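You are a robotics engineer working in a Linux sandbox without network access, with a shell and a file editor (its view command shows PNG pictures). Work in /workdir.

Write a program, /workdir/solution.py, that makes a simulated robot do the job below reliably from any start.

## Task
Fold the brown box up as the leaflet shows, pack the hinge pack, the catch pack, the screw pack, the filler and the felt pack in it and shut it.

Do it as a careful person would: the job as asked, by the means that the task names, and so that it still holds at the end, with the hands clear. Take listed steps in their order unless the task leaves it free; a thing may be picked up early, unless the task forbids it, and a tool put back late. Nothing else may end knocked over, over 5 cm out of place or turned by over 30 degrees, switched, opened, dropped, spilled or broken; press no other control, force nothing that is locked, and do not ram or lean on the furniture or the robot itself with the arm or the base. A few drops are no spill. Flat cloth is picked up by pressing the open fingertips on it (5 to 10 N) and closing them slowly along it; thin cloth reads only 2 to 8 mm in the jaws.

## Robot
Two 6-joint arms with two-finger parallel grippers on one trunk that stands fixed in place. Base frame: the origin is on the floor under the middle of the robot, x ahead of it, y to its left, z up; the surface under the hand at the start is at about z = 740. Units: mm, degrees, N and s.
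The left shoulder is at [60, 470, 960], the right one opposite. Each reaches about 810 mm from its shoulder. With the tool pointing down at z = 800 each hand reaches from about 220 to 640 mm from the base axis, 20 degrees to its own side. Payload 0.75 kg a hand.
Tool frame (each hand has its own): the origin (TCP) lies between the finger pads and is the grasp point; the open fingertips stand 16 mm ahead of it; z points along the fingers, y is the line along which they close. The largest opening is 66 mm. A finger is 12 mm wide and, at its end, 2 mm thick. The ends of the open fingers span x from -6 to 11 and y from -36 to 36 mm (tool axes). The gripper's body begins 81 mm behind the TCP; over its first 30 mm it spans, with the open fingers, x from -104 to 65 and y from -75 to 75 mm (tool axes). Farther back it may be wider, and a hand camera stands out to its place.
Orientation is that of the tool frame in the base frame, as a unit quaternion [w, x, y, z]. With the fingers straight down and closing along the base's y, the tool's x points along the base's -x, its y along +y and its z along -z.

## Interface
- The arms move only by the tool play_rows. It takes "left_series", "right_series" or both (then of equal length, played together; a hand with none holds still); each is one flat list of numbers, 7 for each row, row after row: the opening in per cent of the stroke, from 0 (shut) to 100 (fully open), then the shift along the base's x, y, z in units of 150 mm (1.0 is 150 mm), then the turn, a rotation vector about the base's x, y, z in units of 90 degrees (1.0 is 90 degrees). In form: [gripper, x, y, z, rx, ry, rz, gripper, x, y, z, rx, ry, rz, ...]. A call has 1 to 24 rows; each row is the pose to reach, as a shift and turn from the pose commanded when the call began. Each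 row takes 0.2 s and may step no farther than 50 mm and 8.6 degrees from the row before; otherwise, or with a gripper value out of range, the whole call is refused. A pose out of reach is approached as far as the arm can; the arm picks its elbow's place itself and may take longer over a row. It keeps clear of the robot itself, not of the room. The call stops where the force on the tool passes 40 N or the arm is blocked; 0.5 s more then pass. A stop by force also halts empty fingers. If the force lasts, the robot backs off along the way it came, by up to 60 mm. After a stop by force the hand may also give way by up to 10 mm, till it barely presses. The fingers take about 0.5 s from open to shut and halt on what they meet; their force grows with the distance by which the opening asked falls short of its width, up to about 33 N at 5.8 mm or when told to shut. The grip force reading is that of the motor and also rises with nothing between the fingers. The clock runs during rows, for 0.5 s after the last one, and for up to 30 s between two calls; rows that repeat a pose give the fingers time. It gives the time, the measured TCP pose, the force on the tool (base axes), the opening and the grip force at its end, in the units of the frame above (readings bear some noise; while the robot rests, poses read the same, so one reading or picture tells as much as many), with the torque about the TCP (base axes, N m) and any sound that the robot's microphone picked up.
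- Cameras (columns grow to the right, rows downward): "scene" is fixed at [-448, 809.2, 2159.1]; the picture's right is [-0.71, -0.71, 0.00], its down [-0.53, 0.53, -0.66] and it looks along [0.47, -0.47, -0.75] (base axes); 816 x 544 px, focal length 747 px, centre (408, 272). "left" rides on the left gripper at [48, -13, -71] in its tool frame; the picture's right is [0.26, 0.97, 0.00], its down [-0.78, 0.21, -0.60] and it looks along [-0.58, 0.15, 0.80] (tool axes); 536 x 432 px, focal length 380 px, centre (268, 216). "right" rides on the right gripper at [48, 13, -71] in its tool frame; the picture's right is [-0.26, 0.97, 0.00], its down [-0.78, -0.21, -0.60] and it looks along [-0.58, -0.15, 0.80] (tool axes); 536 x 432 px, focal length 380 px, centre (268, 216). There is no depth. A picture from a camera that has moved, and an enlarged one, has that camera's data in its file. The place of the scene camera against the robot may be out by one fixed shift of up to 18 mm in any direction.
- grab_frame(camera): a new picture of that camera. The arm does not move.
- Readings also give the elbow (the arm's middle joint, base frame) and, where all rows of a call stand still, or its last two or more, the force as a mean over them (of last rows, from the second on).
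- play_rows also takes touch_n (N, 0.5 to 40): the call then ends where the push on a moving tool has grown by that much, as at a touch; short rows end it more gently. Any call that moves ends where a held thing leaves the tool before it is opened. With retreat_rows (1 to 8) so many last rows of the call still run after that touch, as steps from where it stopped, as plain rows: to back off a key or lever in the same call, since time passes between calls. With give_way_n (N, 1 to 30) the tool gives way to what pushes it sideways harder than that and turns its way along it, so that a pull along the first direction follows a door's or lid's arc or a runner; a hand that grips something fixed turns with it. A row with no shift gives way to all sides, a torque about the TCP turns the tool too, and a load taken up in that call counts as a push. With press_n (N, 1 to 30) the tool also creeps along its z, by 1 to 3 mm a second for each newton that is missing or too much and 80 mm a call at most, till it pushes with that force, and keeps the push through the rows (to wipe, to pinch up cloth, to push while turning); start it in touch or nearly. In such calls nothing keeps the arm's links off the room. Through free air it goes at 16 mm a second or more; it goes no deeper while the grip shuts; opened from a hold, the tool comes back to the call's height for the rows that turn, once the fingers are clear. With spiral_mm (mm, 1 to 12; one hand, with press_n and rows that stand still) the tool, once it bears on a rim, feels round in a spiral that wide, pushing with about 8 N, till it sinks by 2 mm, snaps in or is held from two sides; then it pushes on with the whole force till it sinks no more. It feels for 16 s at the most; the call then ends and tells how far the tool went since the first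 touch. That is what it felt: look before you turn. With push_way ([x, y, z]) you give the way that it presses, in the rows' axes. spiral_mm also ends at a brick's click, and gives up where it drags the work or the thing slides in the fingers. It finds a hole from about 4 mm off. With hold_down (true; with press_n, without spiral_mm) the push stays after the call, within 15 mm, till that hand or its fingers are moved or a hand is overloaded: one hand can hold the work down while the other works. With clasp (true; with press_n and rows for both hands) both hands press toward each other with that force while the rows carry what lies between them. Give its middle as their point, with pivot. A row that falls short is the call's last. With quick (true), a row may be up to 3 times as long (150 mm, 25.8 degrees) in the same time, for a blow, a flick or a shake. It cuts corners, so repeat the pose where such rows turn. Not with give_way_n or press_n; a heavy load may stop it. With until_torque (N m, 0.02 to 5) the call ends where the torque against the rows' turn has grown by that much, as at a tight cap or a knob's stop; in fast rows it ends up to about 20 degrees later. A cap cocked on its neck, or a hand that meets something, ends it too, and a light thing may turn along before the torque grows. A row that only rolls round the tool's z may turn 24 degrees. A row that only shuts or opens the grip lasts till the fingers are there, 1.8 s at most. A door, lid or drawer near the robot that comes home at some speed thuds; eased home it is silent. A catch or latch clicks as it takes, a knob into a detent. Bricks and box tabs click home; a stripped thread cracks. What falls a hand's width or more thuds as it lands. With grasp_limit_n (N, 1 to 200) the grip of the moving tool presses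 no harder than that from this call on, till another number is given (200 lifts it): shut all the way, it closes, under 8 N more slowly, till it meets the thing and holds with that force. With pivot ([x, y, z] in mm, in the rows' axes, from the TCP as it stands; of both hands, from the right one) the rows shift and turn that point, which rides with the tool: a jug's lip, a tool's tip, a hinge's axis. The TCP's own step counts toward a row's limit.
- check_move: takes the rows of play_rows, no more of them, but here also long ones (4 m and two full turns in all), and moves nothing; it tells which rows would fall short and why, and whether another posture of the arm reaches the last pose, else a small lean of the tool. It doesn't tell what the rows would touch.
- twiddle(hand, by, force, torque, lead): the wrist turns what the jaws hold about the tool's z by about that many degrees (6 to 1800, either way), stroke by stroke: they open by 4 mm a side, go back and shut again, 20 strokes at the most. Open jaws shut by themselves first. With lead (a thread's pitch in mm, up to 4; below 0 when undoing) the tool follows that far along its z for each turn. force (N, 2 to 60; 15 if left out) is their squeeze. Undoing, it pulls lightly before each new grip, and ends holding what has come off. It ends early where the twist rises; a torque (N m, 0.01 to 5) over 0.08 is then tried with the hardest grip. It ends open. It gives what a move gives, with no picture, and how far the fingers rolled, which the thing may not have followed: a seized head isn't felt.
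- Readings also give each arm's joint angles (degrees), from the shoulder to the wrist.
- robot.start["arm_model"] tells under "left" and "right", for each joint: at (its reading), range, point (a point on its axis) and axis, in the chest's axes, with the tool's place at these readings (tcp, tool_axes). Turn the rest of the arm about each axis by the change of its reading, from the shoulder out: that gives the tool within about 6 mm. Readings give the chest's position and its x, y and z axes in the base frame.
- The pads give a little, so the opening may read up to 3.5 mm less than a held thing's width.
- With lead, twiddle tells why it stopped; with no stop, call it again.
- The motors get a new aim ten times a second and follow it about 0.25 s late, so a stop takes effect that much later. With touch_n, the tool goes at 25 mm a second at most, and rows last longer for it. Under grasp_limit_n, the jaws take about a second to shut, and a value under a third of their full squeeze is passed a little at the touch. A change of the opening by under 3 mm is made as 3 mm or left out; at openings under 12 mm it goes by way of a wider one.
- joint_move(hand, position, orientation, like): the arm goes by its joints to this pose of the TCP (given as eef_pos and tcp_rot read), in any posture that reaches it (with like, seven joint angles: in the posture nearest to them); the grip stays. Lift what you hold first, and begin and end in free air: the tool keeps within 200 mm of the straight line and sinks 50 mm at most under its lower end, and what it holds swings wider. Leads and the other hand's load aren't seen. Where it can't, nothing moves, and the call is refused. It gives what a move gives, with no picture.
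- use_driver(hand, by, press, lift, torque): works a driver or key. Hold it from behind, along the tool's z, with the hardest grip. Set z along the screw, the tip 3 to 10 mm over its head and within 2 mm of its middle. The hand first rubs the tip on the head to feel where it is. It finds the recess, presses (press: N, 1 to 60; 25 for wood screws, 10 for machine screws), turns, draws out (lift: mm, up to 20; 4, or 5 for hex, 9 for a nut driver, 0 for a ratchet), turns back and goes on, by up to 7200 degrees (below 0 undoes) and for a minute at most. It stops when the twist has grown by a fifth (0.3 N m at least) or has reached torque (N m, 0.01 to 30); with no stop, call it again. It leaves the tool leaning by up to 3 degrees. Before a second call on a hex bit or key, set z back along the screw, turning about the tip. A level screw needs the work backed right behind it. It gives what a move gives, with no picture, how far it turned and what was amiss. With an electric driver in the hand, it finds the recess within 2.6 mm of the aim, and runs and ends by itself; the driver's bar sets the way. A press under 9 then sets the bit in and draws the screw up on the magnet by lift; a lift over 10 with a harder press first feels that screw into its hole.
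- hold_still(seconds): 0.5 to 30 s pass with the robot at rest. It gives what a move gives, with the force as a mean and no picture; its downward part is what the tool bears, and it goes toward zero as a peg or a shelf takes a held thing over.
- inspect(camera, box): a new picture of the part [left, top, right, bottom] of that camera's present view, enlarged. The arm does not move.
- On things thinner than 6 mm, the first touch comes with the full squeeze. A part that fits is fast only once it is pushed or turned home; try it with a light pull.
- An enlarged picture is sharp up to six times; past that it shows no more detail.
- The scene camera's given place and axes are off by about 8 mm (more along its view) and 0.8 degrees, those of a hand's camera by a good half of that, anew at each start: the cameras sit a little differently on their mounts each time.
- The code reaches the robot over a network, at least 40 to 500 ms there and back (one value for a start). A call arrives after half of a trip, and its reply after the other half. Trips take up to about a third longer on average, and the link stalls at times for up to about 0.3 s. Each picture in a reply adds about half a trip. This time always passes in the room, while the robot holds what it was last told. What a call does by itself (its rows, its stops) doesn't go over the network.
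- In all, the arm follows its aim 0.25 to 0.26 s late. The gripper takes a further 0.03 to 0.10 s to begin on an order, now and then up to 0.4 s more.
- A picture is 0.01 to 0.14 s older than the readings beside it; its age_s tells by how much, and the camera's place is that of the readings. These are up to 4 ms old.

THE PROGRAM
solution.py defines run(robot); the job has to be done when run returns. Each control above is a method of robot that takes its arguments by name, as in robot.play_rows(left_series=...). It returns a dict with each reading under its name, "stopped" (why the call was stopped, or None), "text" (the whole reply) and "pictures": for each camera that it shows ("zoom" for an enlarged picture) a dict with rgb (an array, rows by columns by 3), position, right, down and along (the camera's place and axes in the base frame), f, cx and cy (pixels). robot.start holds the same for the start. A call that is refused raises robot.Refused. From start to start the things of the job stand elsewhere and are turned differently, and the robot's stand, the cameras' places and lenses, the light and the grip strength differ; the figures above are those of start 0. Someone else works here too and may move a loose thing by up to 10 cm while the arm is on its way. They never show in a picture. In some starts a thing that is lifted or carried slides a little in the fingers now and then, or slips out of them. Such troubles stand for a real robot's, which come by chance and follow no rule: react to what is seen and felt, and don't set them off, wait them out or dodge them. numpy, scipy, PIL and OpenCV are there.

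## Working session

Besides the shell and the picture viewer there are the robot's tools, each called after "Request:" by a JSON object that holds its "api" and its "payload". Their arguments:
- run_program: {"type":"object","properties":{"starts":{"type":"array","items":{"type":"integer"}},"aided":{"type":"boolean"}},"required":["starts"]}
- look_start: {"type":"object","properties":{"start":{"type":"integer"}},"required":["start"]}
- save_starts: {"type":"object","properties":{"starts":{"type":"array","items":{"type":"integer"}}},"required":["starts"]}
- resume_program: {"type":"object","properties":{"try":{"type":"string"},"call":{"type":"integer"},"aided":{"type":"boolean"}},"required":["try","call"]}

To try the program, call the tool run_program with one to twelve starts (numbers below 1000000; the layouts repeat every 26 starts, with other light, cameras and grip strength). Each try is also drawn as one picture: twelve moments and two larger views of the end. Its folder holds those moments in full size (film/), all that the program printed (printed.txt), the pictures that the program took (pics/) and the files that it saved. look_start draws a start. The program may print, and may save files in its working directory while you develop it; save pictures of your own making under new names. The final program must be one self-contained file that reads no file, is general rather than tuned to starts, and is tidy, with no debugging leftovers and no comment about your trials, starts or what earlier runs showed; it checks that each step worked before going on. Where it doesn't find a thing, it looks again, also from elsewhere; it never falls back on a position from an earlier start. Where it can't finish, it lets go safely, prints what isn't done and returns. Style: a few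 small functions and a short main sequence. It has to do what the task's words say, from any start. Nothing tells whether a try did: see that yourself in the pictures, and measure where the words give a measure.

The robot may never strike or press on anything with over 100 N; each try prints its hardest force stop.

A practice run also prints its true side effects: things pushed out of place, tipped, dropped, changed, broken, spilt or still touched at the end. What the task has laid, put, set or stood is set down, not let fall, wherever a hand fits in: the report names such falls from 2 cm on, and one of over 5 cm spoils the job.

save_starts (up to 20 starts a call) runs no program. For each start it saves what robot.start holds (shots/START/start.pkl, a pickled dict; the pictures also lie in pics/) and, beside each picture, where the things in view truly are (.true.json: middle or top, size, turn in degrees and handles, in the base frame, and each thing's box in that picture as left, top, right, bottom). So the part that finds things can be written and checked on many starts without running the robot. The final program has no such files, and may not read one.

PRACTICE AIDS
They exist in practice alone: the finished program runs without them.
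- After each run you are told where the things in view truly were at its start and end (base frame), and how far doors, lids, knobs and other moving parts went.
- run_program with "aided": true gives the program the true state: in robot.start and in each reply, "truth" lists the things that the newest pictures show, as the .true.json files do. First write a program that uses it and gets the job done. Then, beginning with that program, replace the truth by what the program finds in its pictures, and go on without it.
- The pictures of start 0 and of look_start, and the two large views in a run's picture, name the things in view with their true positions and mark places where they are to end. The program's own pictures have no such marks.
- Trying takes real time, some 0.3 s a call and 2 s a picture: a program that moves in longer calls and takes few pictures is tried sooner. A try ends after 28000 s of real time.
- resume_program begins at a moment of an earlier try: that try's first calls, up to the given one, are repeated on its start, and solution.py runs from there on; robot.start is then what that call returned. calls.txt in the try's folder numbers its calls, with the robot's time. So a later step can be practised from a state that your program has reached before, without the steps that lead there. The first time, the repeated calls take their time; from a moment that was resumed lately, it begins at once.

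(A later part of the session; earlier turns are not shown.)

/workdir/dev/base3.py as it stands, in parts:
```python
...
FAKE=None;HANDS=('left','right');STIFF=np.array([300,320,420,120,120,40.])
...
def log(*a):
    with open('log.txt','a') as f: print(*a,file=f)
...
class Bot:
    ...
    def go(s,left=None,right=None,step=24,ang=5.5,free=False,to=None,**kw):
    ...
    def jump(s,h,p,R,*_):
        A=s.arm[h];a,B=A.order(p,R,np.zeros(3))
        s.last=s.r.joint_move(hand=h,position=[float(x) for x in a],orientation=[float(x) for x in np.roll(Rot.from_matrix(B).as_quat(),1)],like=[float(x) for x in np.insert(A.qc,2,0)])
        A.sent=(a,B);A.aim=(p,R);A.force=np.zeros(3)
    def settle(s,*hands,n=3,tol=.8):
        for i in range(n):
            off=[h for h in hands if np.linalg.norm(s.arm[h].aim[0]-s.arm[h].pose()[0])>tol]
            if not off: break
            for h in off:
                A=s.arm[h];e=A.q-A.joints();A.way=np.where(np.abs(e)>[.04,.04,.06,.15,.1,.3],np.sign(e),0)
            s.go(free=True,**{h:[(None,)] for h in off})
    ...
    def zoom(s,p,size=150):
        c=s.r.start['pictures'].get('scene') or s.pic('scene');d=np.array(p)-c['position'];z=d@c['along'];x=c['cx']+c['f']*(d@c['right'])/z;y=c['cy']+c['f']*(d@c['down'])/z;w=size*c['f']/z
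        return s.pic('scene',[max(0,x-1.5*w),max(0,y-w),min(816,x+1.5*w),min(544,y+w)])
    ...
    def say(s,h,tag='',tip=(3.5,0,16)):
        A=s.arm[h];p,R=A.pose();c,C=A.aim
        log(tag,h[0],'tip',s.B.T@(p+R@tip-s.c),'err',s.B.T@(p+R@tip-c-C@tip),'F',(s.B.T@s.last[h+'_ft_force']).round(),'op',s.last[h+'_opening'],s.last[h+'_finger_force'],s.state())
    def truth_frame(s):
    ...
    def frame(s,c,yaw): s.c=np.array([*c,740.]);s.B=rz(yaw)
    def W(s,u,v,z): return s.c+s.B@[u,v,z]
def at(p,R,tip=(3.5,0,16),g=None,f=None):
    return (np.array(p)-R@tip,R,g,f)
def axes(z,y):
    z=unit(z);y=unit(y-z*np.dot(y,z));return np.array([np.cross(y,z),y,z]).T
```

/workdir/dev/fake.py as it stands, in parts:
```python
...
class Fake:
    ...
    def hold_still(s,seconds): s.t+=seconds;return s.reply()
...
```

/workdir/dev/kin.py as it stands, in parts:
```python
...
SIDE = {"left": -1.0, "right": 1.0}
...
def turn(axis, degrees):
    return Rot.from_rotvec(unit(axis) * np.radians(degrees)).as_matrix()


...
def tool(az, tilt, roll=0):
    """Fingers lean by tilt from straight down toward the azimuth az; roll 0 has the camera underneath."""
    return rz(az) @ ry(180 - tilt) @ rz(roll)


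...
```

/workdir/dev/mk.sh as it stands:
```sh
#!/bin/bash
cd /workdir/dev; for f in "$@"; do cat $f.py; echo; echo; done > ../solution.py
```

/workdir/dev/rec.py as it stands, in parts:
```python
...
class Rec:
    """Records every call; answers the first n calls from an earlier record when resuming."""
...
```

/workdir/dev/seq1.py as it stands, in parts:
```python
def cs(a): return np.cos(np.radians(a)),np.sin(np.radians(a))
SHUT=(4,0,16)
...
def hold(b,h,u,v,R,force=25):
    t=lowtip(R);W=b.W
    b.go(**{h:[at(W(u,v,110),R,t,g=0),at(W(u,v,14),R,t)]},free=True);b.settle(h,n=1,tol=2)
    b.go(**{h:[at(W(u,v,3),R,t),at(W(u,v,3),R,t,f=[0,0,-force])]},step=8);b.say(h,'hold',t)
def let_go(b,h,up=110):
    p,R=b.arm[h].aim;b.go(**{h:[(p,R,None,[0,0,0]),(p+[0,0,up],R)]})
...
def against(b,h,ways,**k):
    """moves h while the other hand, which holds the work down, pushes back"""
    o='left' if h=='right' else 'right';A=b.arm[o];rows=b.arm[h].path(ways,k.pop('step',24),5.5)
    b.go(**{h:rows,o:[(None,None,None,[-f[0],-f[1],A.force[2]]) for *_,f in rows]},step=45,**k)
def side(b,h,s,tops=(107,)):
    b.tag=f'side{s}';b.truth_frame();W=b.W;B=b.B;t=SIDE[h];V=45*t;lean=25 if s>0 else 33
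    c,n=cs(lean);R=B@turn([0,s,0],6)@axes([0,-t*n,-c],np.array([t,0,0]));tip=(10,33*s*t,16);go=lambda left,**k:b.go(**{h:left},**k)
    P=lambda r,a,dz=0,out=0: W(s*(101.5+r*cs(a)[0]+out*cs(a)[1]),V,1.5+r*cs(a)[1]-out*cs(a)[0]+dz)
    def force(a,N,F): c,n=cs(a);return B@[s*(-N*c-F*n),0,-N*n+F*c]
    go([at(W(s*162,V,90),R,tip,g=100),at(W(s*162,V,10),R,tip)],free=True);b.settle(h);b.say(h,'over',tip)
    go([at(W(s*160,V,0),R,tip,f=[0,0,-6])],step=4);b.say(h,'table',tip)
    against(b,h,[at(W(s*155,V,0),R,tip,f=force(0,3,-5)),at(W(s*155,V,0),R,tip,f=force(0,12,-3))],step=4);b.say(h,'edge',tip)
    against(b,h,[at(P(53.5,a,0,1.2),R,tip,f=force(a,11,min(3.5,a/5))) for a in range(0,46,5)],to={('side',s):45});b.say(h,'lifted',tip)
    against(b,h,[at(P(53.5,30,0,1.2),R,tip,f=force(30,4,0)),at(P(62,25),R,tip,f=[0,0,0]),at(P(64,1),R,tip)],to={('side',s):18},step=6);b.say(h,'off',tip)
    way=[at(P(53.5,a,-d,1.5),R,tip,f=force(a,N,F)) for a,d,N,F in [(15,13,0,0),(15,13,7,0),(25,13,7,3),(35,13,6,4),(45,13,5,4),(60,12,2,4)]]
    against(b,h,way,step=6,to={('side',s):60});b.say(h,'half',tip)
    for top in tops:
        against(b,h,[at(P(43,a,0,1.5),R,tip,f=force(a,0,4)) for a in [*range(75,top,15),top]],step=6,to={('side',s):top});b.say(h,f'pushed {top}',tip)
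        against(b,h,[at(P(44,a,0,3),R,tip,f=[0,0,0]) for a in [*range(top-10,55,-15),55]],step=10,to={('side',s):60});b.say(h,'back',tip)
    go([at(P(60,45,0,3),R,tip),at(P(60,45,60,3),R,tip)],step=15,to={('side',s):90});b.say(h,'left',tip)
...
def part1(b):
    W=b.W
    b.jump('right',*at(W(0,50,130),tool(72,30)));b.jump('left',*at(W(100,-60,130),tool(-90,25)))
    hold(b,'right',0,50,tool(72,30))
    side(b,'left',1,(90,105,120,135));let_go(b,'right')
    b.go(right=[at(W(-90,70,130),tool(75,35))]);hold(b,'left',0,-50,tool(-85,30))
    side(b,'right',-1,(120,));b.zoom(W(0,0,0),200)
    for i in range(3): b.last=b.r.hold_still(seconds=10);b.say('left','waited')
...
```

```bash
cd /workdir; cat runs/016_start1/log.txt
```

```text
hold r tip [-0.5 49.8  3.4] err [-0.5 -0.2  0.4] F [-0. -5. 20.] op 0.0 25.7 [408.0, 14.0, 741.0] 170.0 t0 
over l tip [162.  -43.7  11.6] err [-0.   1.3  1.6] F [ 0.  0. -2.] op 65.9 0.0 [408.0, 14.0, 741.0] 170.0 t0 rs=0
table l tip [162.3 -47.2  -2.2] err [ 2.3 -2.2 -2.2] F [ 3. -3.  5.] op 65.7 0.1 [408.0, 14.0, 741.0] 170.0 t0 rs=0
edge l tip [153.4 -46.5  -1.2] err [-1.6 -1.5 -1.2] F [ 9. -4.  3.] op 65.9 0.7 [408.0, 14.0, 741.0] 169.0 t0 rs=0
lifted l tip [142.4 -46.7  32.7] err [ 2.3 -1.7 -5.7] F [ 7. -0. -6.] op 65.9 0.2 [408.0, 14.0, 741.0] 169.0 t0 rs=39 bw=0 lbe=0
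off l tip [167.2 -47.7   2.3] err [ 1.7 -2.7 -0.3] F [-1. -0.  2.] op 65.9 0.2 [408.0, 14.0, 741.0] 169.0 t0 rs=16 bw=0 lbe=0
half l tip [133.9 -45.4  31. ] err [ 4.3 -0.4 -4.1] F [ 4.  0. -5.] op 65.9 0.2 [408.0, 14.0, 741.0] 169.0 t0 rs=51 bw=0 ls=0 lbe=0
pushed 90 l tip [106.7 -45.4  43.2] err [ 3.7 -0.4 -1.3] F [ 7. -3.  0.] op 65.9 0.5 [408.0, 14.0, 741.0] 169.0 t0 rs=84 bw=0 ls=0 lbe=0
back l tip [132.  -47.8  34.1] err [ 2.8 -2.8 -1.7] F [-3.  2. -2.] op 65.9 0.1 [408.0, 14.0, 741.0] 169.0 t0 rs=54 bw=0 ls=0 lbe=0
pushed 105 l tip [ 94.4 -45.4  43.4] err [ 2.6 -0.4  0. ] F [ 7. -4.  3.] op 65.9 0.1 [408.0, 14.0, 741.0] 169.0 t0 rs=101 bw=0 ls=0 lbe=0
back l tip [131.7 -48.   34.5] err [ 2.5 -3.  -1.3] F [-3.  2. -2.] op 65.9 0.0 [408.0, 14.0, 741.0] 169.0 t0 rs=55 bw=0 ls=0 lbe=0
pushed 120 l tip [ 83.2 -44.6  40.8] err [1.9 0.4 1.3] F [ 6. -2.  4.] op 65.9 0.0 [408.0, 14.0, 741.0] 169.0 t0 rs=117 bw=0 ls=0 lbe=0
back l tip [131.  -47.6  35.2] err [ 1.9 -2.6 -0.6] F [-3.  2. -2.] op 65.9 0.1 [408.0, 14.0, 741.0] 169.0 t0 rs=58 bw=0 ls=0 lbe=0
pushed 135 l tip [ 73.7 -44.8  34.6] err [1.5 0.2 1.6] F [ 5. -2.  4.] op 65.9 0.0 [408.0, 14.0, 741.0] 169.0 t0 rs=132 bw=0 ls=0 lbe=0
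back l tip [129.9 -46.9  35.2] err [ 0.7 -1.9 -0.7] F [-3.  2. -1.] op 65.9 0.0 [408.0, 14.0, 741.0] 169.0 t0 rs=66 bw=0 ls=0 lbe=0
left l tip [147.5 -44.4 102.4] err [1.5 0.6 0.6] F [ 0.  0. -3.] op 65.9 0.0 [408.0, 14.0, 741.0] 169.0 t0 bw=0 rs=66 ls=0 lbe=0 l=-0
hold l tip [ -0.2 -48.2   3.4] err [-0.2  1.8  0.4] F [ 5. -3. 23.] op 0.0 25.7 [408.0, 13.0, 741.0] 169.0 t0 rs=66 ls=0 lbe=0
over r tip [-159.2   46.     7.3] err [ 2.8  1.  -2.7] F [-2. -2. -2.] op 65.9 0.0 [409.0, 13.0, 741.0] 169.0 t0 ls=0 lbe=0 rs=66
table r tip [-159.4   47.8    0.8] err [0.6 2.8 0.8] F [ 3.  7. 16.] op 64.9 0.0 [409.0, 13.0, 741.0] 169.0 t0 ls=0 lbe=0 rs=66
edge r tip [-154.1   48.2    0.8] err [0.9 3.2 0.8] F [-11.  -3.  -0.] op 65.9 0.3 [409.0, 13.0, 741.0] 169.0 t0 ls=0 lbe=0 rs=66
lifted r tip [-123.8   43.9   22.6] err [ 16.3  -1.1 -15.9] F [-4. -4. -2.] op 65.9 0.1 [405.0, 11.0, 741.0] 167.0 t0 ls=4 fw=0 lbe=0 rs=66
off r tip [-166.4   45.1    3.4] err [-0.9  0.1  0.8] F [5. 4. 1.] op 65.9 0.1 [406.0, 11.0, 741.0] 167.0 t0 ls=4 fw=0 lbe=0 rs=66
half r tip [-134.2   52.4   31.3] err [-4.7  7.4 -3.8] F [-10.  -4.  -4.] op 65.9 0.1 [403.0, 10.0, 741.0] 165.0 t0 ls=39 fw=0 lbe=0 rs=66
pushed 120 r tip [-87.2  48.3  45.5] err [-5.9  3.3  6. ] F [-7. -2.  3.] op 65.9 0.1 [403.0, 10.0, 741.0] 165.0 t0 ls=99 fw=0 lbe=0 rs=66
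back r tip [-130.6   45.6   37.6] err [-1.4  0.6  1.8] F [ 5.  5. -0.] op 65.9 0.0 [403.0, 10.0, 741.0] 165.0 t0 ls=48 fw=0 lbe=0 rs=66
left r tip [-147.1   45.1  102.1] err [-1.1  0.1  0.3] F [ 0.  0. -2.] op 65.9 0.1 [403.0, 10.0, 741.0] 165.0 t0 fw=0 ls=48 rs=66 lbe=0
waited l tip [  0.1 -40.1   6.6] err [0.5 5.5 0.4] F [ 1.  3. 20.] op 0.0 26.1 [403.0, 10.0, 741.0] 165.0 t0 fw=0 ls=48 rs=66 lbe=0
waited l tip [  0.1 -40.1   6.6] err [0.5 5.5 0.4] F [-0.  2. 21.] op 0.0 25.8 [403.0, 10.0, 741.0] 165.0 t0 fw=0 ls=48 rs=66 lbe=0
waited l tip [  0.1 -40.2   6.6] err [0.4 5.4 0.4] F [ 0.  2. 22.] op 0.0 26.1 [403.0, 10.0, 741.0] 165.0 t0 fw=0 ls=48 rs=66 lbe=0
```

```bash
cd /workdir/dev; cat > e6.py <<'EOF'
def run(robot):
    b=Bot(Rec(robot,None if FAKE else '016_start1',44),1);b.frame((407,13),169.56)
    part1(b);log('-----')
    h='right';s=-1;b.truth_frame();W=b.W;B=b.B;t=SIDE[h];V=55*t;lean=35
    c,n=cs(lean);R=B@axes([0,-t*n,-c],np.array([t,0,0]));tip=(10,0,16);go=lambda left,**k:b.go(**{h:left},**k)
    R=tool(60,35);b.angles={('side',-1):48,('side',1):66}
    P=lambda r,a,dz=0,out=0: W(s*(101.5+r*cs(a)[0]+out*cs(a)[1]),V,1.5+r*cs(a)[1]-out*cs(a)[0]+dz)
    def force(a,N,F): c,n=cs(a);return B@[s*(-N*c-F*n),0,-N*n+F*c]
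    R=B@axes([0,-t*n,-c],np.array([t,0,0]))
    go([at(P(60,30,70),R,tip,g=0),at(P(62,30),R,tip),at(P(46,45,0,12),R,tip)],step=15)
    for top,wait in ((100,0),(100,20),(150,0),(165,0),(178,0),(178,10)):
        against(b,h,[at(P(43,a,0,3),R,tip,f=force(a,0,4)) for a in [*range(60,top,15),top]],step=8,to={('side',s):top});b.say(h,f'pushed {top}',tip)
        if wait: b.last=b.r.hold_still(seconds=wait);b.say(h,'held',tip)
        against(b,h,[at(P(44,a,0,8),R,tip,f=[0,0,0]) for a in [*range(top-10,50,-15),50]],step=10,to={('side',s):50});b.say(h,'back',tip)
    b.zoom(W(0,0,0),200)
EOF
./mk.sh kin box base3 rec seq1 e6; python3 fake.py 1 2>&1 | tail -n +19
```

```text
39 side-1 {"r f+ ('side', -1)": -1}
40 side-1 {"r f+ ('side', -1)": -1, "r f- ('side', -1)": -1}
41 side-1 {"r f+ ('side', -1)": -1, "r f- ('side', -1)": -1}
42 side-1 {"r f+ ('side', -1)": -1, "r f- ('side', -1)": -1}
44 side-1 {"r f+ ('side', -1)": -1, "r f- ('side', -1)": -1}
45 side-1 {"r f+ ('side', -1)": -1, "r f- ('side', -1)": -1}
46 side-1 {"r f+ ('side', -1)": -1, "r f- ('side', -1)": -1}
47 side-1 {"r f+ ('side', -1)": -1, "r f- ('side', -1)": -1}
48 side-1 {"r f+ ('side', -1)": -1, "r f- ('side', -1)": -1}
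49 side-1 {"r f+ ('side', -1)": -1, "r f- ('side', -1)": -1}
50 side-1 {"r f+ ('side', -1)": -1, "r f- ('side', -1)": -1}
51 side-1 {"r f+ ('side', -1)": -1, "r f- ('side', -1)": -1}
53 side-1 {"r f+ ('side', -1)": -1, "r f- ('side', -1)": -1}
fake ok 180.70000000000002 54
```

```bash
cd /workdir/dev; cat > e6.py <<'EOF'
def run(robot):
    b=Bot(Rec(robot,None if FAKE else '016_start1',44),1);b.frame((407,13),169.56)
    part1(b);log('-----');print('----')
    h='right';s=-1;b.truth_frame();W=b.W;B=b.B;t=SIDE[h];V=80*t;lean=35
    c,n=cs(lean);R=B@turn([0,s,0],8)@axes([0,-t*n,-c],np.array([t,0,0]));tip=(10,33*s*t,16);go=lambda left,**k:b.go(**{h:left},**k)
    b.angles={('side',-1):48,('side',1):66}
    P=lambda r,a,dz=0,out=0: W(s*(101.5+r*cs(a)[0]+out*cs(a)[1]),V,1.5+r*cs(a)[1]-out*cs(a)[0]+dz)
    def force(a,N,F): c,n=cs(a);return B@[s*(-N*c-F*n),0,-N*n+F*c]
    go([at(P(60,30,70),R,tip),at(P(56,28),R,tip),at(P(49,40),R,tip)],step=15)
    for top,wait in ((100,0),(100,20),(150,0),(165,0),(178,0),(178,10)):
        against(b,h,[at(P(44,a,0,1.5),R,tip,f=force(a,0,4)) for a in [*range(60,top,15),top]],step=8,to={('side',s):top});b.say(h,f'pushed {top}',tip)
        if wait: b.last=b.r.hold_still(seconds=wait);b.say(h,'held',tip)
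        against(b,h,[at(P(46,a,0,4),R,tip,f=[0,0,0]) for a in [*range(top-10,45,-15),40]],step=10,to={('side',s):50});b.say(h,'back',tip)
    b.zoom(W(0,0,0),200)
EOF
./mk.sh kin box base3 rec seq1 e6; python3 fake.py 1 2>&1 | sed -n '/----/,$p'
```

```text
----
39 side-1 {"r f- ('side', -1)": 2}
40 side-1 {"r f- ('side', -1)": -1}
42 side-1 {"r f- ('side', -1)": -1}
45 side-1 {"r f- ('side', -1)": -1}
47 side-1 {"r f- ('side', -1)": -1}
49 side-1 {"r f- ('side', -1)": -1}
51 side-1 {"r f- ('side', -1)": -1}
fake ok 182.69999999999996 54
```

Request:
{"api": "resume_program", "payload": {"try": "016_start1", "call": 44, "aided": true}}

```text
start 1: the program ran to its end; ended at 187 s after 16 calls; force stops 0; side effects: fit box is still touched; picture: runs/017_start1/film.png
truly, at the start (base frame, mm): brown box middle [407.0, 13.0, 741.0], turned 170.0 degrees; hinge pack middle [354.0, 287.0, 750.0], turned 129.0 degrees; brown box inside top [407.0, 12.0, 743.0], turned 170.0 degrees; catch pack middle [364.0, -473.0, 750.0], turned -135.0 degrees; screw pack middle [477.0, 304.0, 750.0], turned -156.0 degrees; filler middle [455.0, -459.0, 750.0], turned 169.0 degrees; felt pack middle [325.0, -393.0, 749.0], turned 177.0 degrees; brown box lid middle [361.0, -234.0, 741.0], turned to 0.0 degrees (shut 90.0, open 0.0); brown box right side middle [281.0, 37.0, 741.0], turned to 0.0 degrees (shut 90.0, open 0.0); brown box right lid wing middle [245.0, -216.0, 741.0], turned to 0.0 degrees (shut 90.0, open 0.0); brown box right front ear middle [304.0, 162.0, 741.0], turned to -0.0 degrees (shut 90.0, open 0.0); brown box back wall middle [384.0, -113.0, 741.0], turned to -0.0 degrees (shut 90.0, open 0.0); brown box lid flap middle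 [340.0, -350.0, 741.0], turned to 0.0 degrees (shut 90.0, open 0.0); brown box left lid wing middle [477.0, -259.0, 741.0], turned to 0.0 degrees (shut 90.0, open 0.0); brown box right back ear middle [258.0, -89.0, 741.0], turned to 0.0 degrees (shut 90.0, open 0.0); brown box front wall middle [430.0, 139.0, 741.0], turned to -0.0 degrees (shut 90.0, open 0.0)
truly, at the end (base frame, mm): brown box middle [403.0, 10.0, 741.0], turned 164.0 degrees; hinge pack middle [354.0, 287.0, 750.0], turned 129.0 degrees; brown box inside top [402.0, 9.0, 743.0], turned 164.0 degrees; catch pack middle [364.0, -473.0, 750.0], turned -135.0 degrees; screw pack middle [477.0, 304.0, 750.0], turned -156.0 degrees; filler middle [455.0, -459.0, 750.0], turned 169.0 degrees; felt pack middle [322.0, -397.0, 749.0], turned 172.0 degrees; brown box left back ear middle [479.0, -140.0, 768.0], turned to -26.9 degrees (shut 90.0, open 0.0); brown box front wall middle [437.0, 134.0, 742.0], turned to 0.1 degrees (shut 90.0, open 0.0); brown box left side middle [500.0, -17.0, 768.0], turned to 91.4 degrees (shut 90.0, open 0.0); brown box wall top middle [445.0, 163.0, 742.0], turned to -0.0 degrees (shut 90.0, open 0.0); brown box right side middle [295.0, 41.0, 766.0], turned to 66.1 degrees (shut 90.0, open 0.0); brown box back wall middle [368.0, -113.0, 742.0], turned to 0.1 degrees (shut 90.0, open 0.0); brown box right front ear middle [329.0, 163.0, 766.0], turned to -0.0 degrees (shut 90.0, open 0.0); brown box left front ear middle [547.0, 99.0, 768.0], turned to -29.1 degrees (shut 90.0, open 0.0); brown box inner wall middle [453.0, 191.0, 742.0], turned to -0.0 degrees (shut 90.0, open 0.0)
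truly, parts that move: brown box lid turns from 90 (shut) to 0 (open) degrees: 0 at the start, -0.1 to 0 on the way, -0.1 at the end; brown box right side turns from 90 (shut) to 0 (open) degrees: 0 at the start, 0 to 132.3 on the way, 66.1 at the end; brown box right lid wing turns from 90 (shut) to 0 (open) degrees: 0 at the start, 0 to 0 on the way, 0 at the end; brown box right front ear turns from 90 (shut) to 0 (open) degrees: -0 at the start, -0 to -0 on the way, -0 at the end; brown box back wall turns from 90 (shut) to 0 (open) degrees: -0 at the start, -0 to 0.1 on the way, 0.1 at the end; brown box lid flap turns from 90 (shut) to 0 (open) degrees: 0 at the start, 0 to 0 on the way, 0 at the end; brown box left lid wing turns from 90 (shut) to 0 (open) degrees: 0 at the start, 0 to 0 on the way, 0 at the end; brown box right back ear turns from 90 (shut) to 0 (open) degrees: 0 at the start, 0 to 0 on the way, 0 at the end
----
```

```bash
cd /workdir; d=$(ls -d runs/* | tail -1); echo $d; grep -c REPLAY $d/log.txt; sed -n '/-----/,$p' $d/log.txt; head -3 $d/calls.txt; tail -1 $d/calls.txt
```

```text
runs/017_start1
0
-----
pushed 100 r tip [-95.7  82.   46.9] err [-0.3  2.   1.8] F [-8. -6. -2.] op 65.9 0.0 [403.0, 10.0, 741.0] 165.0 t0 lbe=0 fw=0 ls=98 rs=66
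back r tip [-140.    79.8   30.8] err [-0.7 -0.2  2.8] F [3. 3. 0.] op 65.9 0.0 [403.0, 10.0, 741.0] 165.0 t0 lbe=0 fw=0 ls=50 rs=66
pushed 100 r tip [-96.2  83.   44. ] err [-0.9  3.  -1.1] F [-7. -5. -2.] op 65.9 0.3 [403.0, 10.0, 741.0] 165.0 t0 lbe=0 fw=0 ls=98 rs=66
held r tip [-94.6  83.3  46.5] err [0.7 3.3 1.4] F [-4. -0. -2.] op 65.9 0.1 [403.0, 10.0, 741.0] 165.0 t0 lbe=0 fw=0 ls=99 rs=66
back r tip [-140.2   79.9   30. ] err [-0.9 -0.1  2. ] F [4. 3. 1.] op 65.9 0.0 [403.0, 10.0, 741.0] 165.0 t0 lbe=0 fw=0 ls=58 rs=66
pushed 150 r tip [-70.8  82.2  31.5] err [-6.7  2.2  6.7] F [-4.  1.  9.] op 65.9 0.0 [403.0, 10.0, 741.0] 165.0 t0 lbe=-3 bw=0 fw=0 ls=137 lfe=-3 rs=66
back r tip [-140.5   79.1   30.3] err [-1.2 -0.9  2.3] F [4. 4. 1.] op 65.9 0.1 [403.0, 10.0, 741.0] 165.0 t0 lbe=-1 fw=0 ls=70 rs=66 lfe=-1
pushed 165 r tip [-70.9  80.1  27.8] err [-11.5   0.1  13.5] F [-5.  3. 15.] op 65.9 0.0 [403.0, 10.0, 741.0] 164.0 t0 lbe=-10 bw=0 fw=0 ls=141 lfe=-10 rs=66
back r tip [-141.1   80.3   30.4] err [-1.8  0.3  2.4] F [4. 4. 1.] op 65.9 0.0 [403.0, 10.0, 741.0] 164.0 t0 lbe=-2 fw=0 ls=76 rs=66 bw=0 lfe=-2
pushed 178 r tip [-72.8  78.4  24.1] err [-15.3  -1.6  19.6] F [-5.  2. 17.] op 65.9 0.1 [403.0, 10.0, 741.0] 164.0 t0 lbe=-18 bw=0 fw=0 ls=143 lfe=-18 rs=66
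back r tip [-139.9   79.4   30.8] err [-0.6 -0.6  2.8] F [3. 3. 1.] op 65.9 0.0 [403.0, 10.0, 741.0] 164.0 t0 lbe=-6 fw=0 ls=80 rs=66 bw=0 lfe=-6
pushed 178 r tip [-71.5  78.6  23.5] err [-13.9  -1.4  19. ] F [-3.  6. 18.] op 65.9 0.1 [403.0, 10.0, 741.0] 164.0 t0 lbe=-22 bw=0 fw=0 ls=145 lfe=-22 rs=66
held r tip [-68.4  78.2  18.8] err [-10.9  -1.8  14.3] F [-3.  2. 16.] op 65.9 0.0 [403.0, 10.0, 741.0] 164.0 t0 lbe=-51 bw=0 fw=0 ls=154 lfe=-55 rs=66
back r tip [-140.6   79.1   31.3] err [-1.2 -0.9  3.3] F [3. 3. 1.] op 65.9 0.0 [403.0, 10.0, 741.0] 164.0 t0 lbe=-27 fw=0 ls=91 rs=66 bw=0 lfe=-29
1 1.9 s joint_move
2 4.2 s joint_move
3 5.9 s play_rows
60 186.8 s inspect
```

```bash
cd /workdir/dev
python3 - <<'EOF'
s=open('seq1.py').read()
a=s.index("def side(")
s=s[:a]+'''def wait(b,t):
    while t>0: b.last=b.r.hold_still(seconds=min(t,30));t-=30
def side(b,h,s,waits):
    b.tag=f'side{s}';b.truth_frame();W=b.W;B=b.B;t=SIDE[h];V=55*t;lean=25 if s>0 else 33;name={1:'right side',-1:'left side'}[s]
    c,n=cs(lean);R=B@turn([0,s,0],6)@axes([0,-t*n,-c],np.array([t,0,0]));tip=(10,33*s*t,16);go=lambda left,**k:b.go(**{h:left},**k)
    P=lambda r,a,dz=0,out=0: W(s*(101.5+r*cs(a)[0]+out*cs(a)[1]),V,1.5+r*cs(a)[1]-out*cs(a)[0]+dz)
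    def force(a,N,F): c,n=cs(a);return B@[s*(-N*c-F*n),0,-N*n+F*c]
    go([at(W(s*163,V,90),R,tip,g=100),at(W(s*163,V,10),R,tip)],free=True);b.settle(h);b.say(h,'over',tip)
    for top,N in ((16,9),(28,7)):
        go([at(W(s*162,V,.5),R,tip,f=[0,0,-2])],step=4);b.say(h,'table',tip)
        against(b,h,[at(W(s*155,V,.5),R,tip,f=force(0,2,-2)),at(W(s*155,V,.5),R,tip,f=force(0,N,-1))],step=4);b.say(h,'edge',tip)
        for a in range(4,top+1,4): against(b,h,[at(P(53.5,a,0,1.2),R,tip,f=force(a,N,min(3,a/3)))],to={('side',s):a});b.say(h,f'lift {a}',tip)
        against(b,h,[at(P(56,top),R,tip,f=force(top,0,0)),at(W(s*163,V,8),R,tip,f=[0,0,0])],to={('side',s):5},step=6);b.say(h,'off',tip)
    go([at(W(s*162,V,1),R,tip)],step=4)
    way=[at(P(53.5,a,-d,1.5),R,tip,f=force(a,N,F)) for a,d,N,F in [(10,8,0,0),(10,8,6,0),(20,8,6,3),(30,9,6,4),(45,10,5,4),(60,11,2,4)]]
    against(b,h,way,step=6,to={('side',s):60});b.say(h,'half',tip)
    for w in waits:
        top=131
        against(b,h,[at(P(44,a,0,1.5),R,tip,f=force(a,0,4)) for a in [*range(75,top,15),top]],step=8,to={('side',s):top});b.say(h,f'pushed {top}',tip)
        wait(b,w);b.say(h,f'held {w}',tip)
        against(b,h,[at(P(46,a,0,4),R,tip,f=[0,0,0]) for a in [*range(top-10,55,-15),55]],step=10,to={('side',s):60});b.say(h,'back',tip)
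    go([at(P(60,45,0,3),R,tip),at(P(60,45,60,3),R,tip)],step=15,to={('side',s):90});b.say(h,'left',tip)
def part1(b):
    W=b.W
    b.jump('right',*at(W(0,50,130),tool(72,30)));b.jump('left',*at(W(100,-60,130),tool(-90,25)))
    hold(b,'right',0,50,tool(72,30),20)
    side(b,'left',1,(0,10,20,30,60));let_go(b,'right')
    b.go(right=[at(W(-90,70,130),tool(75,35))]);hold(b,'left',0,-50,tool(-85,30),20)
    side(b,'right',-1,(30,));b.zoom(W(0,0,0),200)
def run(robot):
    b=Bot(Rec(robot),1);b.frame((407,13),169.56)
    part1(b)
'''
open('seq1.py','w').write(s)
EOF
./mk.sh kin box base3 rec seq1; python3 fake.py 1 2>&1 | grep -v "^[0-9]* side-*1 {\". f- ('side', -*1)\": -*[0-9]}"
```

```text
28 side1 {"l f- ('side', 1)": -1, 'hands': 5}
30 side1 {"l f- ('side', 1)": -1, 'hands': 5}
33 side1 {"l f- ('side', 1)": -1, 'hands': 5}
36 side1 {"l f- ('side', 1)": -1, 'hands': 5}
39 side1 {"l f- ('side', 1)": -1, 'hands': 5}
fake ok 262.0 72
```

Request:
{"api": "run_program", "payload": {"starts": [1], "aided": true}}

```text
start 1: the program ran to its end; ended at 265 s after 77 calls; force stops 0; side effects: fit box is still touched; picture: runs/018_start1/film.png
truly, at the start (base frame, mm): brown box middle [407.0, 13.0, 741.0], turned 170.0 degrees; hinge pack middle [354.0, 287.0, 750.0], turned 129.0 degrees; brown box inside top [407.0, 12.0, 743.0], turned 170.0 degrees; catch pack middle [364.0, -473.0, 750.0], turned -135.0 degrees; screw pack middle [477.0, 304.0, 750.0], turned -156.0 degrees; filler middle [455.0, -459.0, 750.0], turned 169.0 degrees; felt pack middle [325.0, -393.0, 749.0], turned 177.0 degrees; brown box lid middle [361.0, -234.0, 741.0], turned to 0.0 degrees (shut 90.0, open 0.0); brown box right side middle [281.0, 37.0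, 741.0], turned to 0.0 degrees (shut 90.0, open 0.0); brown box right lid wing middle [245.0, -216.0, 741.0], turned to 0.0 degrees (shut 90.0, open 0.0); brown box right front ear middle [304.0, 162.0, 741.0], turned to -0.0 degrees (shut 90.0, open 0.0); brown box back wall middle [384.0, -113.0, 741.0], turned to -0.0 degrees (shut 90.0, open 0.0); brown box lid flap middle [340.0, -350.0, 741.0], turned to 0.0 degrees (shut 90.0, open 0.0); brown box left lid wing middle [477.0, -259.0, 741.0], turned to 0.0 degrees (shut 90.0, open 0.0); brown box right back ear middle [258.0, -89.0, 741.0], turned to 0.0 degrees (shut 90.0, open 0.0); brown box front wall middle [430.0, 139.0, 741.0], turned to -0.0 degrees (shut 90.0, open 0.0)
truly, at the end (base frame, mm): brown box middle [412.0, 9.0, 741.0], turned 165.0 degrees; hinge pack middle [354.0, 287.0, 750.0], turned 129.0 degrees; brown box inside top [412.0, 7.0, 743.0], turned 165.0 degrees; catch pack middle [364.0, -473.0, 750.0], turned -135.0 degrees; screw pack middle [477.0, 304.0, 750.0], turned -156.0 degrees; filler middle [455.0, -459.0, 750.0], turned 169.0 degrees; felt pack middle [323.0, -396.0, 749.0], turned 173.0 degrees; brown box front wall middle [445.0, 133.0, 742.0], turned to 0.0 degrees (shut 90.0, open 0.0); brown box wall top middle [453.0, 162.0, 742.0], turned to -0.0 degrees (shut 90.0, open 0.0); brown box right side middle [307.0, 37.0, 767.0], turned to 72.5 degrees (shut 90.0, open 0.0); brown box right front ear middle [339.0, 160.0, 767.0], turned to 0.0 degrees (shut 90.0, open 0.0); brown box left side middle [536.0, -24.0, 742.0], turned to 0.5 degrees (shut 90.0, open 0.0); brown box inner wall middle [460.0, 190.0, 742.0], turned to -0.0 degrees (shut 90.0, open 0.0);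 brown box left back ear middle [504.0, -147.0, 742.0], turned to 0.1 degrees (shut 90.0, open 0.0); brown box left front ear middle [569.0, 99.0, 742.0], turned to -0.0 degrees (shut 90.0, open 0.0); brown box back wall middle [380.0, -115.0, 741.0], turned to 0.0 degrees (shut 90.0, open 0.0)
truly, parts that move: brown box lid turns from 90 (shut) to 0 (open) degrees: 0 at the start, -0.1 to 0 on the way, -0.1 at the end; brown box right side turns from 90 (shut) to 0 (open) degrees: 0 at the start, 0 to 122.8 on the way, 72.5 at the end; brown box right lid wing turns from 90 (shut) to 0 (open) degrees: 0 at the start, 0 to 0 on the way, 0 at the end; brown box right front ear turns from 90 (shut) to 0 (open) degrees: -0 at the start, -0 to -0 on the way, 0 at the end; brown box back wall turns from 90 (shut) to 0 (open) degrees: -0 at the start, -0 to 0.1 on the way, 0 at the end; brown box lid flap turns from 90 (shut) to 0 (open) degrees: 0 at the start, 0 to 0 on the way, 0 at the end; brown box left lid wing turns from 90 (shut) to 0 (open) degrees: 0 at the start, 0 to 0 on the way, 0 at the end; brown box right back ear turns from 90 (shut) to 0 (open) degrees: 0 at the start, 0 to 0 on the way, 0 at the end
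```

```bash
cd /workdir; d=$(ls -d runs/* | tail -1); echo $d; cut -c1-170 $d/log.txt | sed 's/ op .*\] / /; s/ [a-z]*=-*0\b//g'
```

```text
runs/018_start1
hold r tip [-1.1 49.9  3.3] err [-1.1 -0.1  0.3] F [ 1.  2. 18.] 170.0 t0 
over l tip [163.1 -54.7  10.9] err [0.1 0.3 0.9] F [ 0. -0. -2.] 170.0 t0 
table l tip [163.8 -56.9  -1.3] err [ 1.8 -1.9 -1.8] F [ 3. -1.  1.] 170.0 t0 
edge l tip [153.9 -58.2  -0.5] err [-1.1 -3.2 -1. ] F [ 8. -3.  2.] 170.0 t0
lift 4 l tip [153.8 -58.3   2.7] err [-1.2 -3.3 -1.3] F [ 6. -4. -4.] 170.0 t0 rs=3
lift 8 l tip [153.5 -58.2   5.5] err [-1.1 -3.2 -2.2] F [ 5. -0. -6.] 170.0 t0 rs=7
lift 12 l tip [153.1 -58.2   8.4] err [-1.  -3.2 -3. ] F [ 6.  1. -6.] 170.0 t0 rs=10
lift 16 l tip [153.  -58.2  10.8] err [-0.3 -3.2 -4.3] F [ 5.  1. -7.] 169.0 t0 rs=12
off l tip [163.2 -55.4   8.9] err [ 0.2 -0.4  0.9] F [-0. -0.  1.] 169.0 t0 
table l tip [163.  -55.6  -0.4] err [ 1.  -0.6 -0.9] F [ 2. -1.  1.] 169.0 t0
edge l tip [153.8 -58.4  -0.1] err [-1.2 -3.4 -0.6] F [ 6. -4.  1.] 169.0 t0 
lift 4 l tip [153.8 -58.4   2.9] err [-1.2 -3.4 -1.1] F [ 4.  1. -3.] 169.0 t0 rs=3
lift 8 l tip [153.4 -58.3   5.1] err [-1.3 -3.3 -2.6] F [ 4. -2. -5.] 169.0 t0 rs=6
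lift 12 l tip [153.2 -58.3   7.6] err [-0.9 -3.3 -3.8] F [ 4. -1. -6.] 169.0 t0 rs=8
lift 16 l tip [152.9 -58.4  11. ] err [-0.3 -3.4 -4.1] F [ 4. -1. -6.] 169.0 t0 rs=12
lift 20 l tip [145.9 -57.3  21.3] err [-6.3 -2.3  2.6] F [ 0. -0. -3.] 169.0 t0
lift 24 l tip [143.9 -57.5  24.5] err [-7.  -2.5  2.4] F [-0. -0. -2.] 169.0 t0
lift 28 l tip [142.4 -57.5  27.4] err [-6.9 -2.5  1.8] F [-0.  1. -3.] 169.0 t0
off l tip [162.4 -55.9   8.3] err [-0.6 -0.9  0.3] F [-2.  1.  1.] 169.0 t0
half l tip [142.3 -60.8  26.3] err [12.8 -5.8 -9.8] F [12. -5. -3.] 168.0 t0 rs=29
pushed 131 l tip [ 76.8 -54.6  37.3] err [3.  0.4 1.6] F [ 6. -1.  6.] 167.0 t0 rs=115
held 0 l tip [ 76.8 -54.6  37.3] err [3.  0.4 1.6] F [ 6. -1.  6.] 167.0 t0 rs=115
back l tip [131.8 -56.2  36.8] err [ 0.7 -1.2 -0.1] F [-3.  2. -2.] 167.0 t0 rs=57
pushed 131 l tip [ 76.5 -55.7  36.9] err [ 2.7 -0.7  1.2] F [ 6. -1.  5.] 167.0 t0 rs=116
held 10 l tip [ 75.3 -55.7  36.1] err [ 1.5 -0.7  0.4] F [ 4. -2.  4.] 167.0 t0 rs=118
back l tip [131.9 -56.6  36.7] err [ 0.7 -1.6 -0.2] F [-3.  2. -1.] 167.0 t0 rs=69
pushed 131 l tip [ 75.7 -55.9  36.3] err [ 1.9 -0.9  0.6] F [ 5. -2.  5.] 167.0 t0 rs=117
held 20 l tip [ 73.8 -56.   35.6] err [ 0.1 -1.  -0.1] F [ 3. -1.  5.] 167.0 t0 rs=120
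back l tip [132.1 -55.9  36.7] err [ 0.9 -0.9 -0.1] F [-2.  2. -2.] 167.0 t0 rs=71
pushed 131 l tip [ 75.4 -56.3  36.4] err [ 1.6 -1.3  0.7] F [ 6. -2.  4.] 167.0 t0 rs=118
held 30 l tip [ 73.2 -56.5  34.6] err [-0.6 -1.5 -1. ] F [ 2. -0.  5.] 167.0 t0 rs=122
back l tip [131.2 -56.1  37.2] err [ 0.1 -1.1  0.3] F [-3.  3. -1.] 167.0 t0 rs=72
pushed 131 l tip [ 75.1 -56.1  36.3] err [ 1.3 -1.1  0.7] F [ 6. -2.  5.] 167.0 t0 rs=118
held 60 l tip [ 73.  -56.6  34. ] err [-0.8 -1.6 -1.7] F [2. 0. 4.] 167.0 t0 rs=123
back l tip [132.2 -56.7  36.8] err [ 1.  -1.7 -0. ] F [-4.  2. -2.] 167.0 t0 rs=73
left l tip [147.8 -57.5 101.6] err [ 1.7 -2.5 -0.2] F [ 0.  0. -3.] 167.0 t0 rs=73
hold l tip [  1.6 -50.5   3.4] err [ 1.6 -0.5  0.4] F [ 3. -3. 17.] 167.0 t0 rs=73
over r tip [-163.    54.9   10.1] err [-0.  -0.1  0.1] F [ 1.  0. -2.] 167.0 t0 rs=73
table r tip [-162.4   55.9    1.1] err [-0.4  0.9  0.6] F [-2.  0.  5.] 167.0 t0 rs=73
edge r tip [-154.    56.6    0.7] err [1.  1.6 0.2] F [-8. -1. -2.] 167.0 t0 rs=73
lift 4 r tip [-153.6   58.4    3.4] err [ 1.3  3.4 -0.6] F [-9. -3. -3.] 167.0 t0 ls=3 rs=72
lift 8 r tip [-153.1   59.     5.6] err [ 1.6  4.  -2.1] F [-9. -2. -3.] 167.0 t0 ls=5 rs=72
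lift 12 r tip [-152.8   58.9    7.9] err [ 1.3  3.9 -3.5] F [-10.  -5.  -5.] 166.0 t0 ls=8 rs=72
lift 16 r tip [-151.6   60.3   10.3] err [ 1.6  5.3 -4.8] F [-11.  -3.  -6.] 166.0 t0 ls=10 rs=72
off r tip [-161.3   56.     9.6] err [1.7 1.  1.6] F [4. 4. 1.] 166.0 t0 rs=72
table r tip [-161.1   55.4    1.3] err [0.9 0.4 0.8] F [-0.  0.  2.] 166.0 t0 rs=72
edge r tip [-152.6   56.     0.9] err [2.4 1.  0.4] F [-7. -5. -2.] 166.0 t0 rs=72
lift 4 r tip [-151.6   57.7    4.2] err [3.4 2.7 0.2] F [-5. -3. -3.] 166.0 t0 ls=4 rs=72
lift 8 r tip [-150.7   59.     5.4] err [ 4.   4.  -2.3] F [-6. -1. -4.] 165.0 t0 ls=5 rs=72
lift 12 r tip [-146.7   53.8   11.1] err [ 7.4 -1.2 -0.3] F [-4. -5. -2.] 165.0 t0 ls=1 rs=72
lift 16 r tip [-144.9   53.8   15. ] err [ 8.4 -1.2 -0.1] F [-4. -4. -2.] 165.0 t0 ls=1 rs=72
lift 20 r tip [-143.    54.3   17.9] err [ 9.2 -0.7 -0.8] F [-3. -2. -2.] 165.0 t0 ls=1 rs=72
lift 24 r tip [-141.4   53.8   20.2] err [ 9.5 -1.2 -1.9] F [-4. -4. -2.] 165.0 t0 ls=1 rs=72
lift 28 r tip [-140.2   53.6   23.5] err [ 9.1 -1.4 -2. ] F [-4. -5. -2.] 165.0 t0 ls=1 rs=72
off r tip [-160.6   55.7    9.9] err [2.4 0.7 1.9] F [5. 3. 1.] 165.0 t0 ls=1 rs=72
half r tip [-124.6   53.1   38.2] err [ 4.9 -1.9  2.1] F [-4. -4. -2.] 165.0 t0 rs=72
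pushed 131 r tip [-71.   55.8  36.6] err [2.8 0.8 0.9] F [-3. -3. -2.] 165.0 t0 rs=72
held 30 r tip [-69.9  54.6  41.9] err [ 3.9 -0.4  6.2] F [-1. -0. -1.] 165.0 t0 rs=72
back r tip [-129.4   56.3   38.4] err [1.8 1.3 1.5] F [4. 4. 2.] 165.0 t0 rs=72
left r tip [-144.5   56.4  103.4] err [1.5 1.4 1.6] F [-0.  1. -2.] 165.0 t0 rs=72
```

```bash
cd /workdir/dev
python3 - <<'EOF'
s=open('seq1.py').read()
a=s.index("def side(")
s=s[:a]+'''def side(b,h,s):
    b.tag=f'side{s}';b.truth_frame();W=b.W;B=b.B;t=SIDE[h];lean=28 if s>0 else 38
    c,n=cs(lean);R=B@turn([0,s,0],6)@axes([0,-t*n,-c],np.array([t,0,0]));tip=(10,33*s*t,16);go=lambda left,**k:b.go(**{h:left},**k)
    P=lambda r,a,dz=0,out=0: b.W(s*(101.5+r*cs(a)[0]+out*cs(a)[1]),V,1.5+r*cs(a)[1]-out*cs(a)[0]+dz)
    def force(a,N,F): c,n=cs(a);return B@[s*(-N*c-F*n),0,-N*n+F*c]
    V=25*t;N=15
    go([at(W(s*163,V,90),R,tip,g=100),at(W(s*163,V,10),R,tip)],free=True);b.settle(h);b.say(h,'over',tip)
    go([at(W(s*162,V,.5),R,tip,f=[0,0,-2])],step=4);b.say(h,'table',tip)
    against(b,h,[at(W(s*155,V,.5),R,tip,f=force(0,2,-2)),at(W(s*155,V,.5),R,tip,f=force(0,N,-1))],step=4);b.say(h,'edge',tip)
    for A in ((4,8,12),(16,22,28),(35,42,50)):
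        against(b,h,[at(P(53.5,a,0,1.2),R,tip,f=force(a,N-a/10,min(5,a/2))) for a in A],to={('side',s):A[-1]});b.say(h,f'lift {A}',tip)
    against(b,h,[at(P(53.5,35,0,1.2),R,tip,f=force(35,5,1)),at(P(62,28),R,tip,f=[0,0,0])],to={('side',s):22},step=6);b.say(h,'off',tip)
    b.truth_frame();V=80*t
    go([at(W(s*165,V,25),R,tip),at(W(s*163,V,6),R,tip)],step=12)
    way=[at(P(53.5,a,-d,1.5),R,tip,f=force(a,N,F)) for a,d,N,F in [(20,13,0,0),(22,13,4,2),(32,13,4,4),(45,13,3,4),(60,12,1,4)]]
    against(b,h,way,step=6,to={('side',s):60});b.say(h,'half',tip)
    top=131
    against(b,h,[at(P(44,a,0,1.5),R,tip,f=force(a,0,4)) for a in [*range(75,top,15),top]],step=8,to={('side',s):top});b.say(h,f'pushed {top}',tip)
    wait(b,10);b.say(h,f'held',tip)
    against(b,h,[at(P(46,a,0,4),R,tip,f=[0,0,0]) for a in [*range(top-10,55,-15),55]],step=10,to={('side',s):78});b.say(h,'back',tip)
    go([at(P(52,55,55,4),R,tip)],step=15)
def ear(b,h,s,t,lean=20,sa=78):
    b.tag=f'ear{s}{t}';b.truth_frame();W=b.W;B=b.B;go=lambda left,**k:b.go(**{h:left},**k)
    c,n=cs(lean);R=B@axes([0,-t*n,-c],np.array([t,0,0]));e=('ear',s,t)
    def P(a,z,r=42,out=7,sa=sa):
        c,n=cs(a);i=r*n-out*c;C,S=cs(sa);return W(s*(101.5+z*C-i*S),t*(98.2+r*c+out*n),1.5+z*S+i*C)
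    def way(a,z,g,**k): return at(P(a,z,**k),R,(4,-s*t*g*.33,16),g=g)
    go([way(-25,85,0,out=12),way(-25,32,0,out=12)],free=True);b.say(h,'by ear',SHUT)
    go([way(a,32,0,out=10) for a in range(-10,71,20)],step=10,to={e:70});b.say(h,'70',SHUT)
    go([way(70,32,g,out=10) for g in (25,50,75,100)]+[way(a,32,100,out=o) for a,o in((90,9),(110,7),(135,5))],step=10,to={e:135});b.say(h,'135',SHUT)
    go([at(W(s*(105-(32-g*.3)*g/100*0),t*(58+g*.08),32),R,(4,0,16),g=g) for g in (100,75,50,25,10,0)],step=10,to={e:170},grasp_limit_n=8);b.say(h,'pinch',SHUT)
    wait(b,5);b.say(h,'held',SHUT)
    go([(None,None,50),(None,None,100)],grasp_limit_n=200,to={e:135});b.say(h,'open',SHUT)
    p,R=b.arm[h].aim;go([(p+[0,0,55],R)],to={e:90},step=12);b.say(h,'left',SHUT)
def part1(b):
    W=b.W
    b.jump('right',*at(W(-20,0,130),tool(72,42)));b.jump('left',*at(W(100,-60,130),tool(-90,25)))
    hold(b,'right',-20,0,tool(72,42),30)
    side(b,'left',1);let_go(b,'right')
    b.go(right=[at(W(-90,70,130),tool(75,35))]);hold(b,'left',20,0,tool(-92,42),30)
    side(b,'right',-1);b.zoom(W(0,0,0),200)
def part2(b):
    W=b.W
    let_go(b,'left',20);b.go(left=[at(W(0,-50,30),tool(-92,35))]);hold(b,'left',0,-50,tool(-92,35),15)
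    for s in(-1,1): ear(b,'right',s,1,25)
    let_go(b,'left');b.go(left=[at(W(0,-120,130),tool(-95,20))]);hold(b,'right',0,45,tool(75,25),15)
    for s in(1,-1): ear(b,'left',s,-1,25)
    b.zoom(W(0,0,0),200)
def run(robot):
    b=Bot(Rec(robot),1);b.frame((407,13),169.56)
    part1(b);part2(b)
'''
open('seq1.py','w').write(s)
EOF
cat > fk.sh <<'EOF'
#!/bin/bash
# dry run; hides clearances that only involve fingers against card
cd /workdir/dev; python3 fake.py ${1:-1} 2>&1 | python3 -c "
import sys,re
for l in sys.stdin:
    m=re.sub(r'[\"\x27]. f[+-] (\([^)]*\)|front|top|inner|back|lid|flap)[\"\x27]: -?\d+,? ?','',l)
    if not m.strip().endswith('{}'): print(m,end='')
"
EOF
chmod +x fk.sh; ./mk.sh kin box base3 rec seq1; ./fk.sh
```

```text
26 side-1 {'r joints': 8}
49 ear11 {'r rail platform': -3}
50 ear11 {'r rail platform': -1, }
67 ear-1-1 {'l joints': 2}
68 ear-1-1 {'l joints': 8, }
70 ear-1-1 {'l joints': 8, }
72 ear-1-1 {'l joints': 8, }
fake ok 181.79999999999993 74
```

```bash
cd /workdir/dev; sed -i "s/ear(b,'right',s,1,25)/ear(b,'right',s,1,10 if s>0 else 25)/; s/ear(b,'left',s,-1,25)/ear(b,'left',s,-1,10 if s>0 else 33)/" seq1.py; ./mk.sh kin box base3 rec seq1; ./fk.sh
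```

```text
26 side-1 {'r joints': 8}
49 ear11 {'r rail platform': 8}
67 ear-1-1 {'l joints': 6}
fake ok 181.99999999999991 74
```

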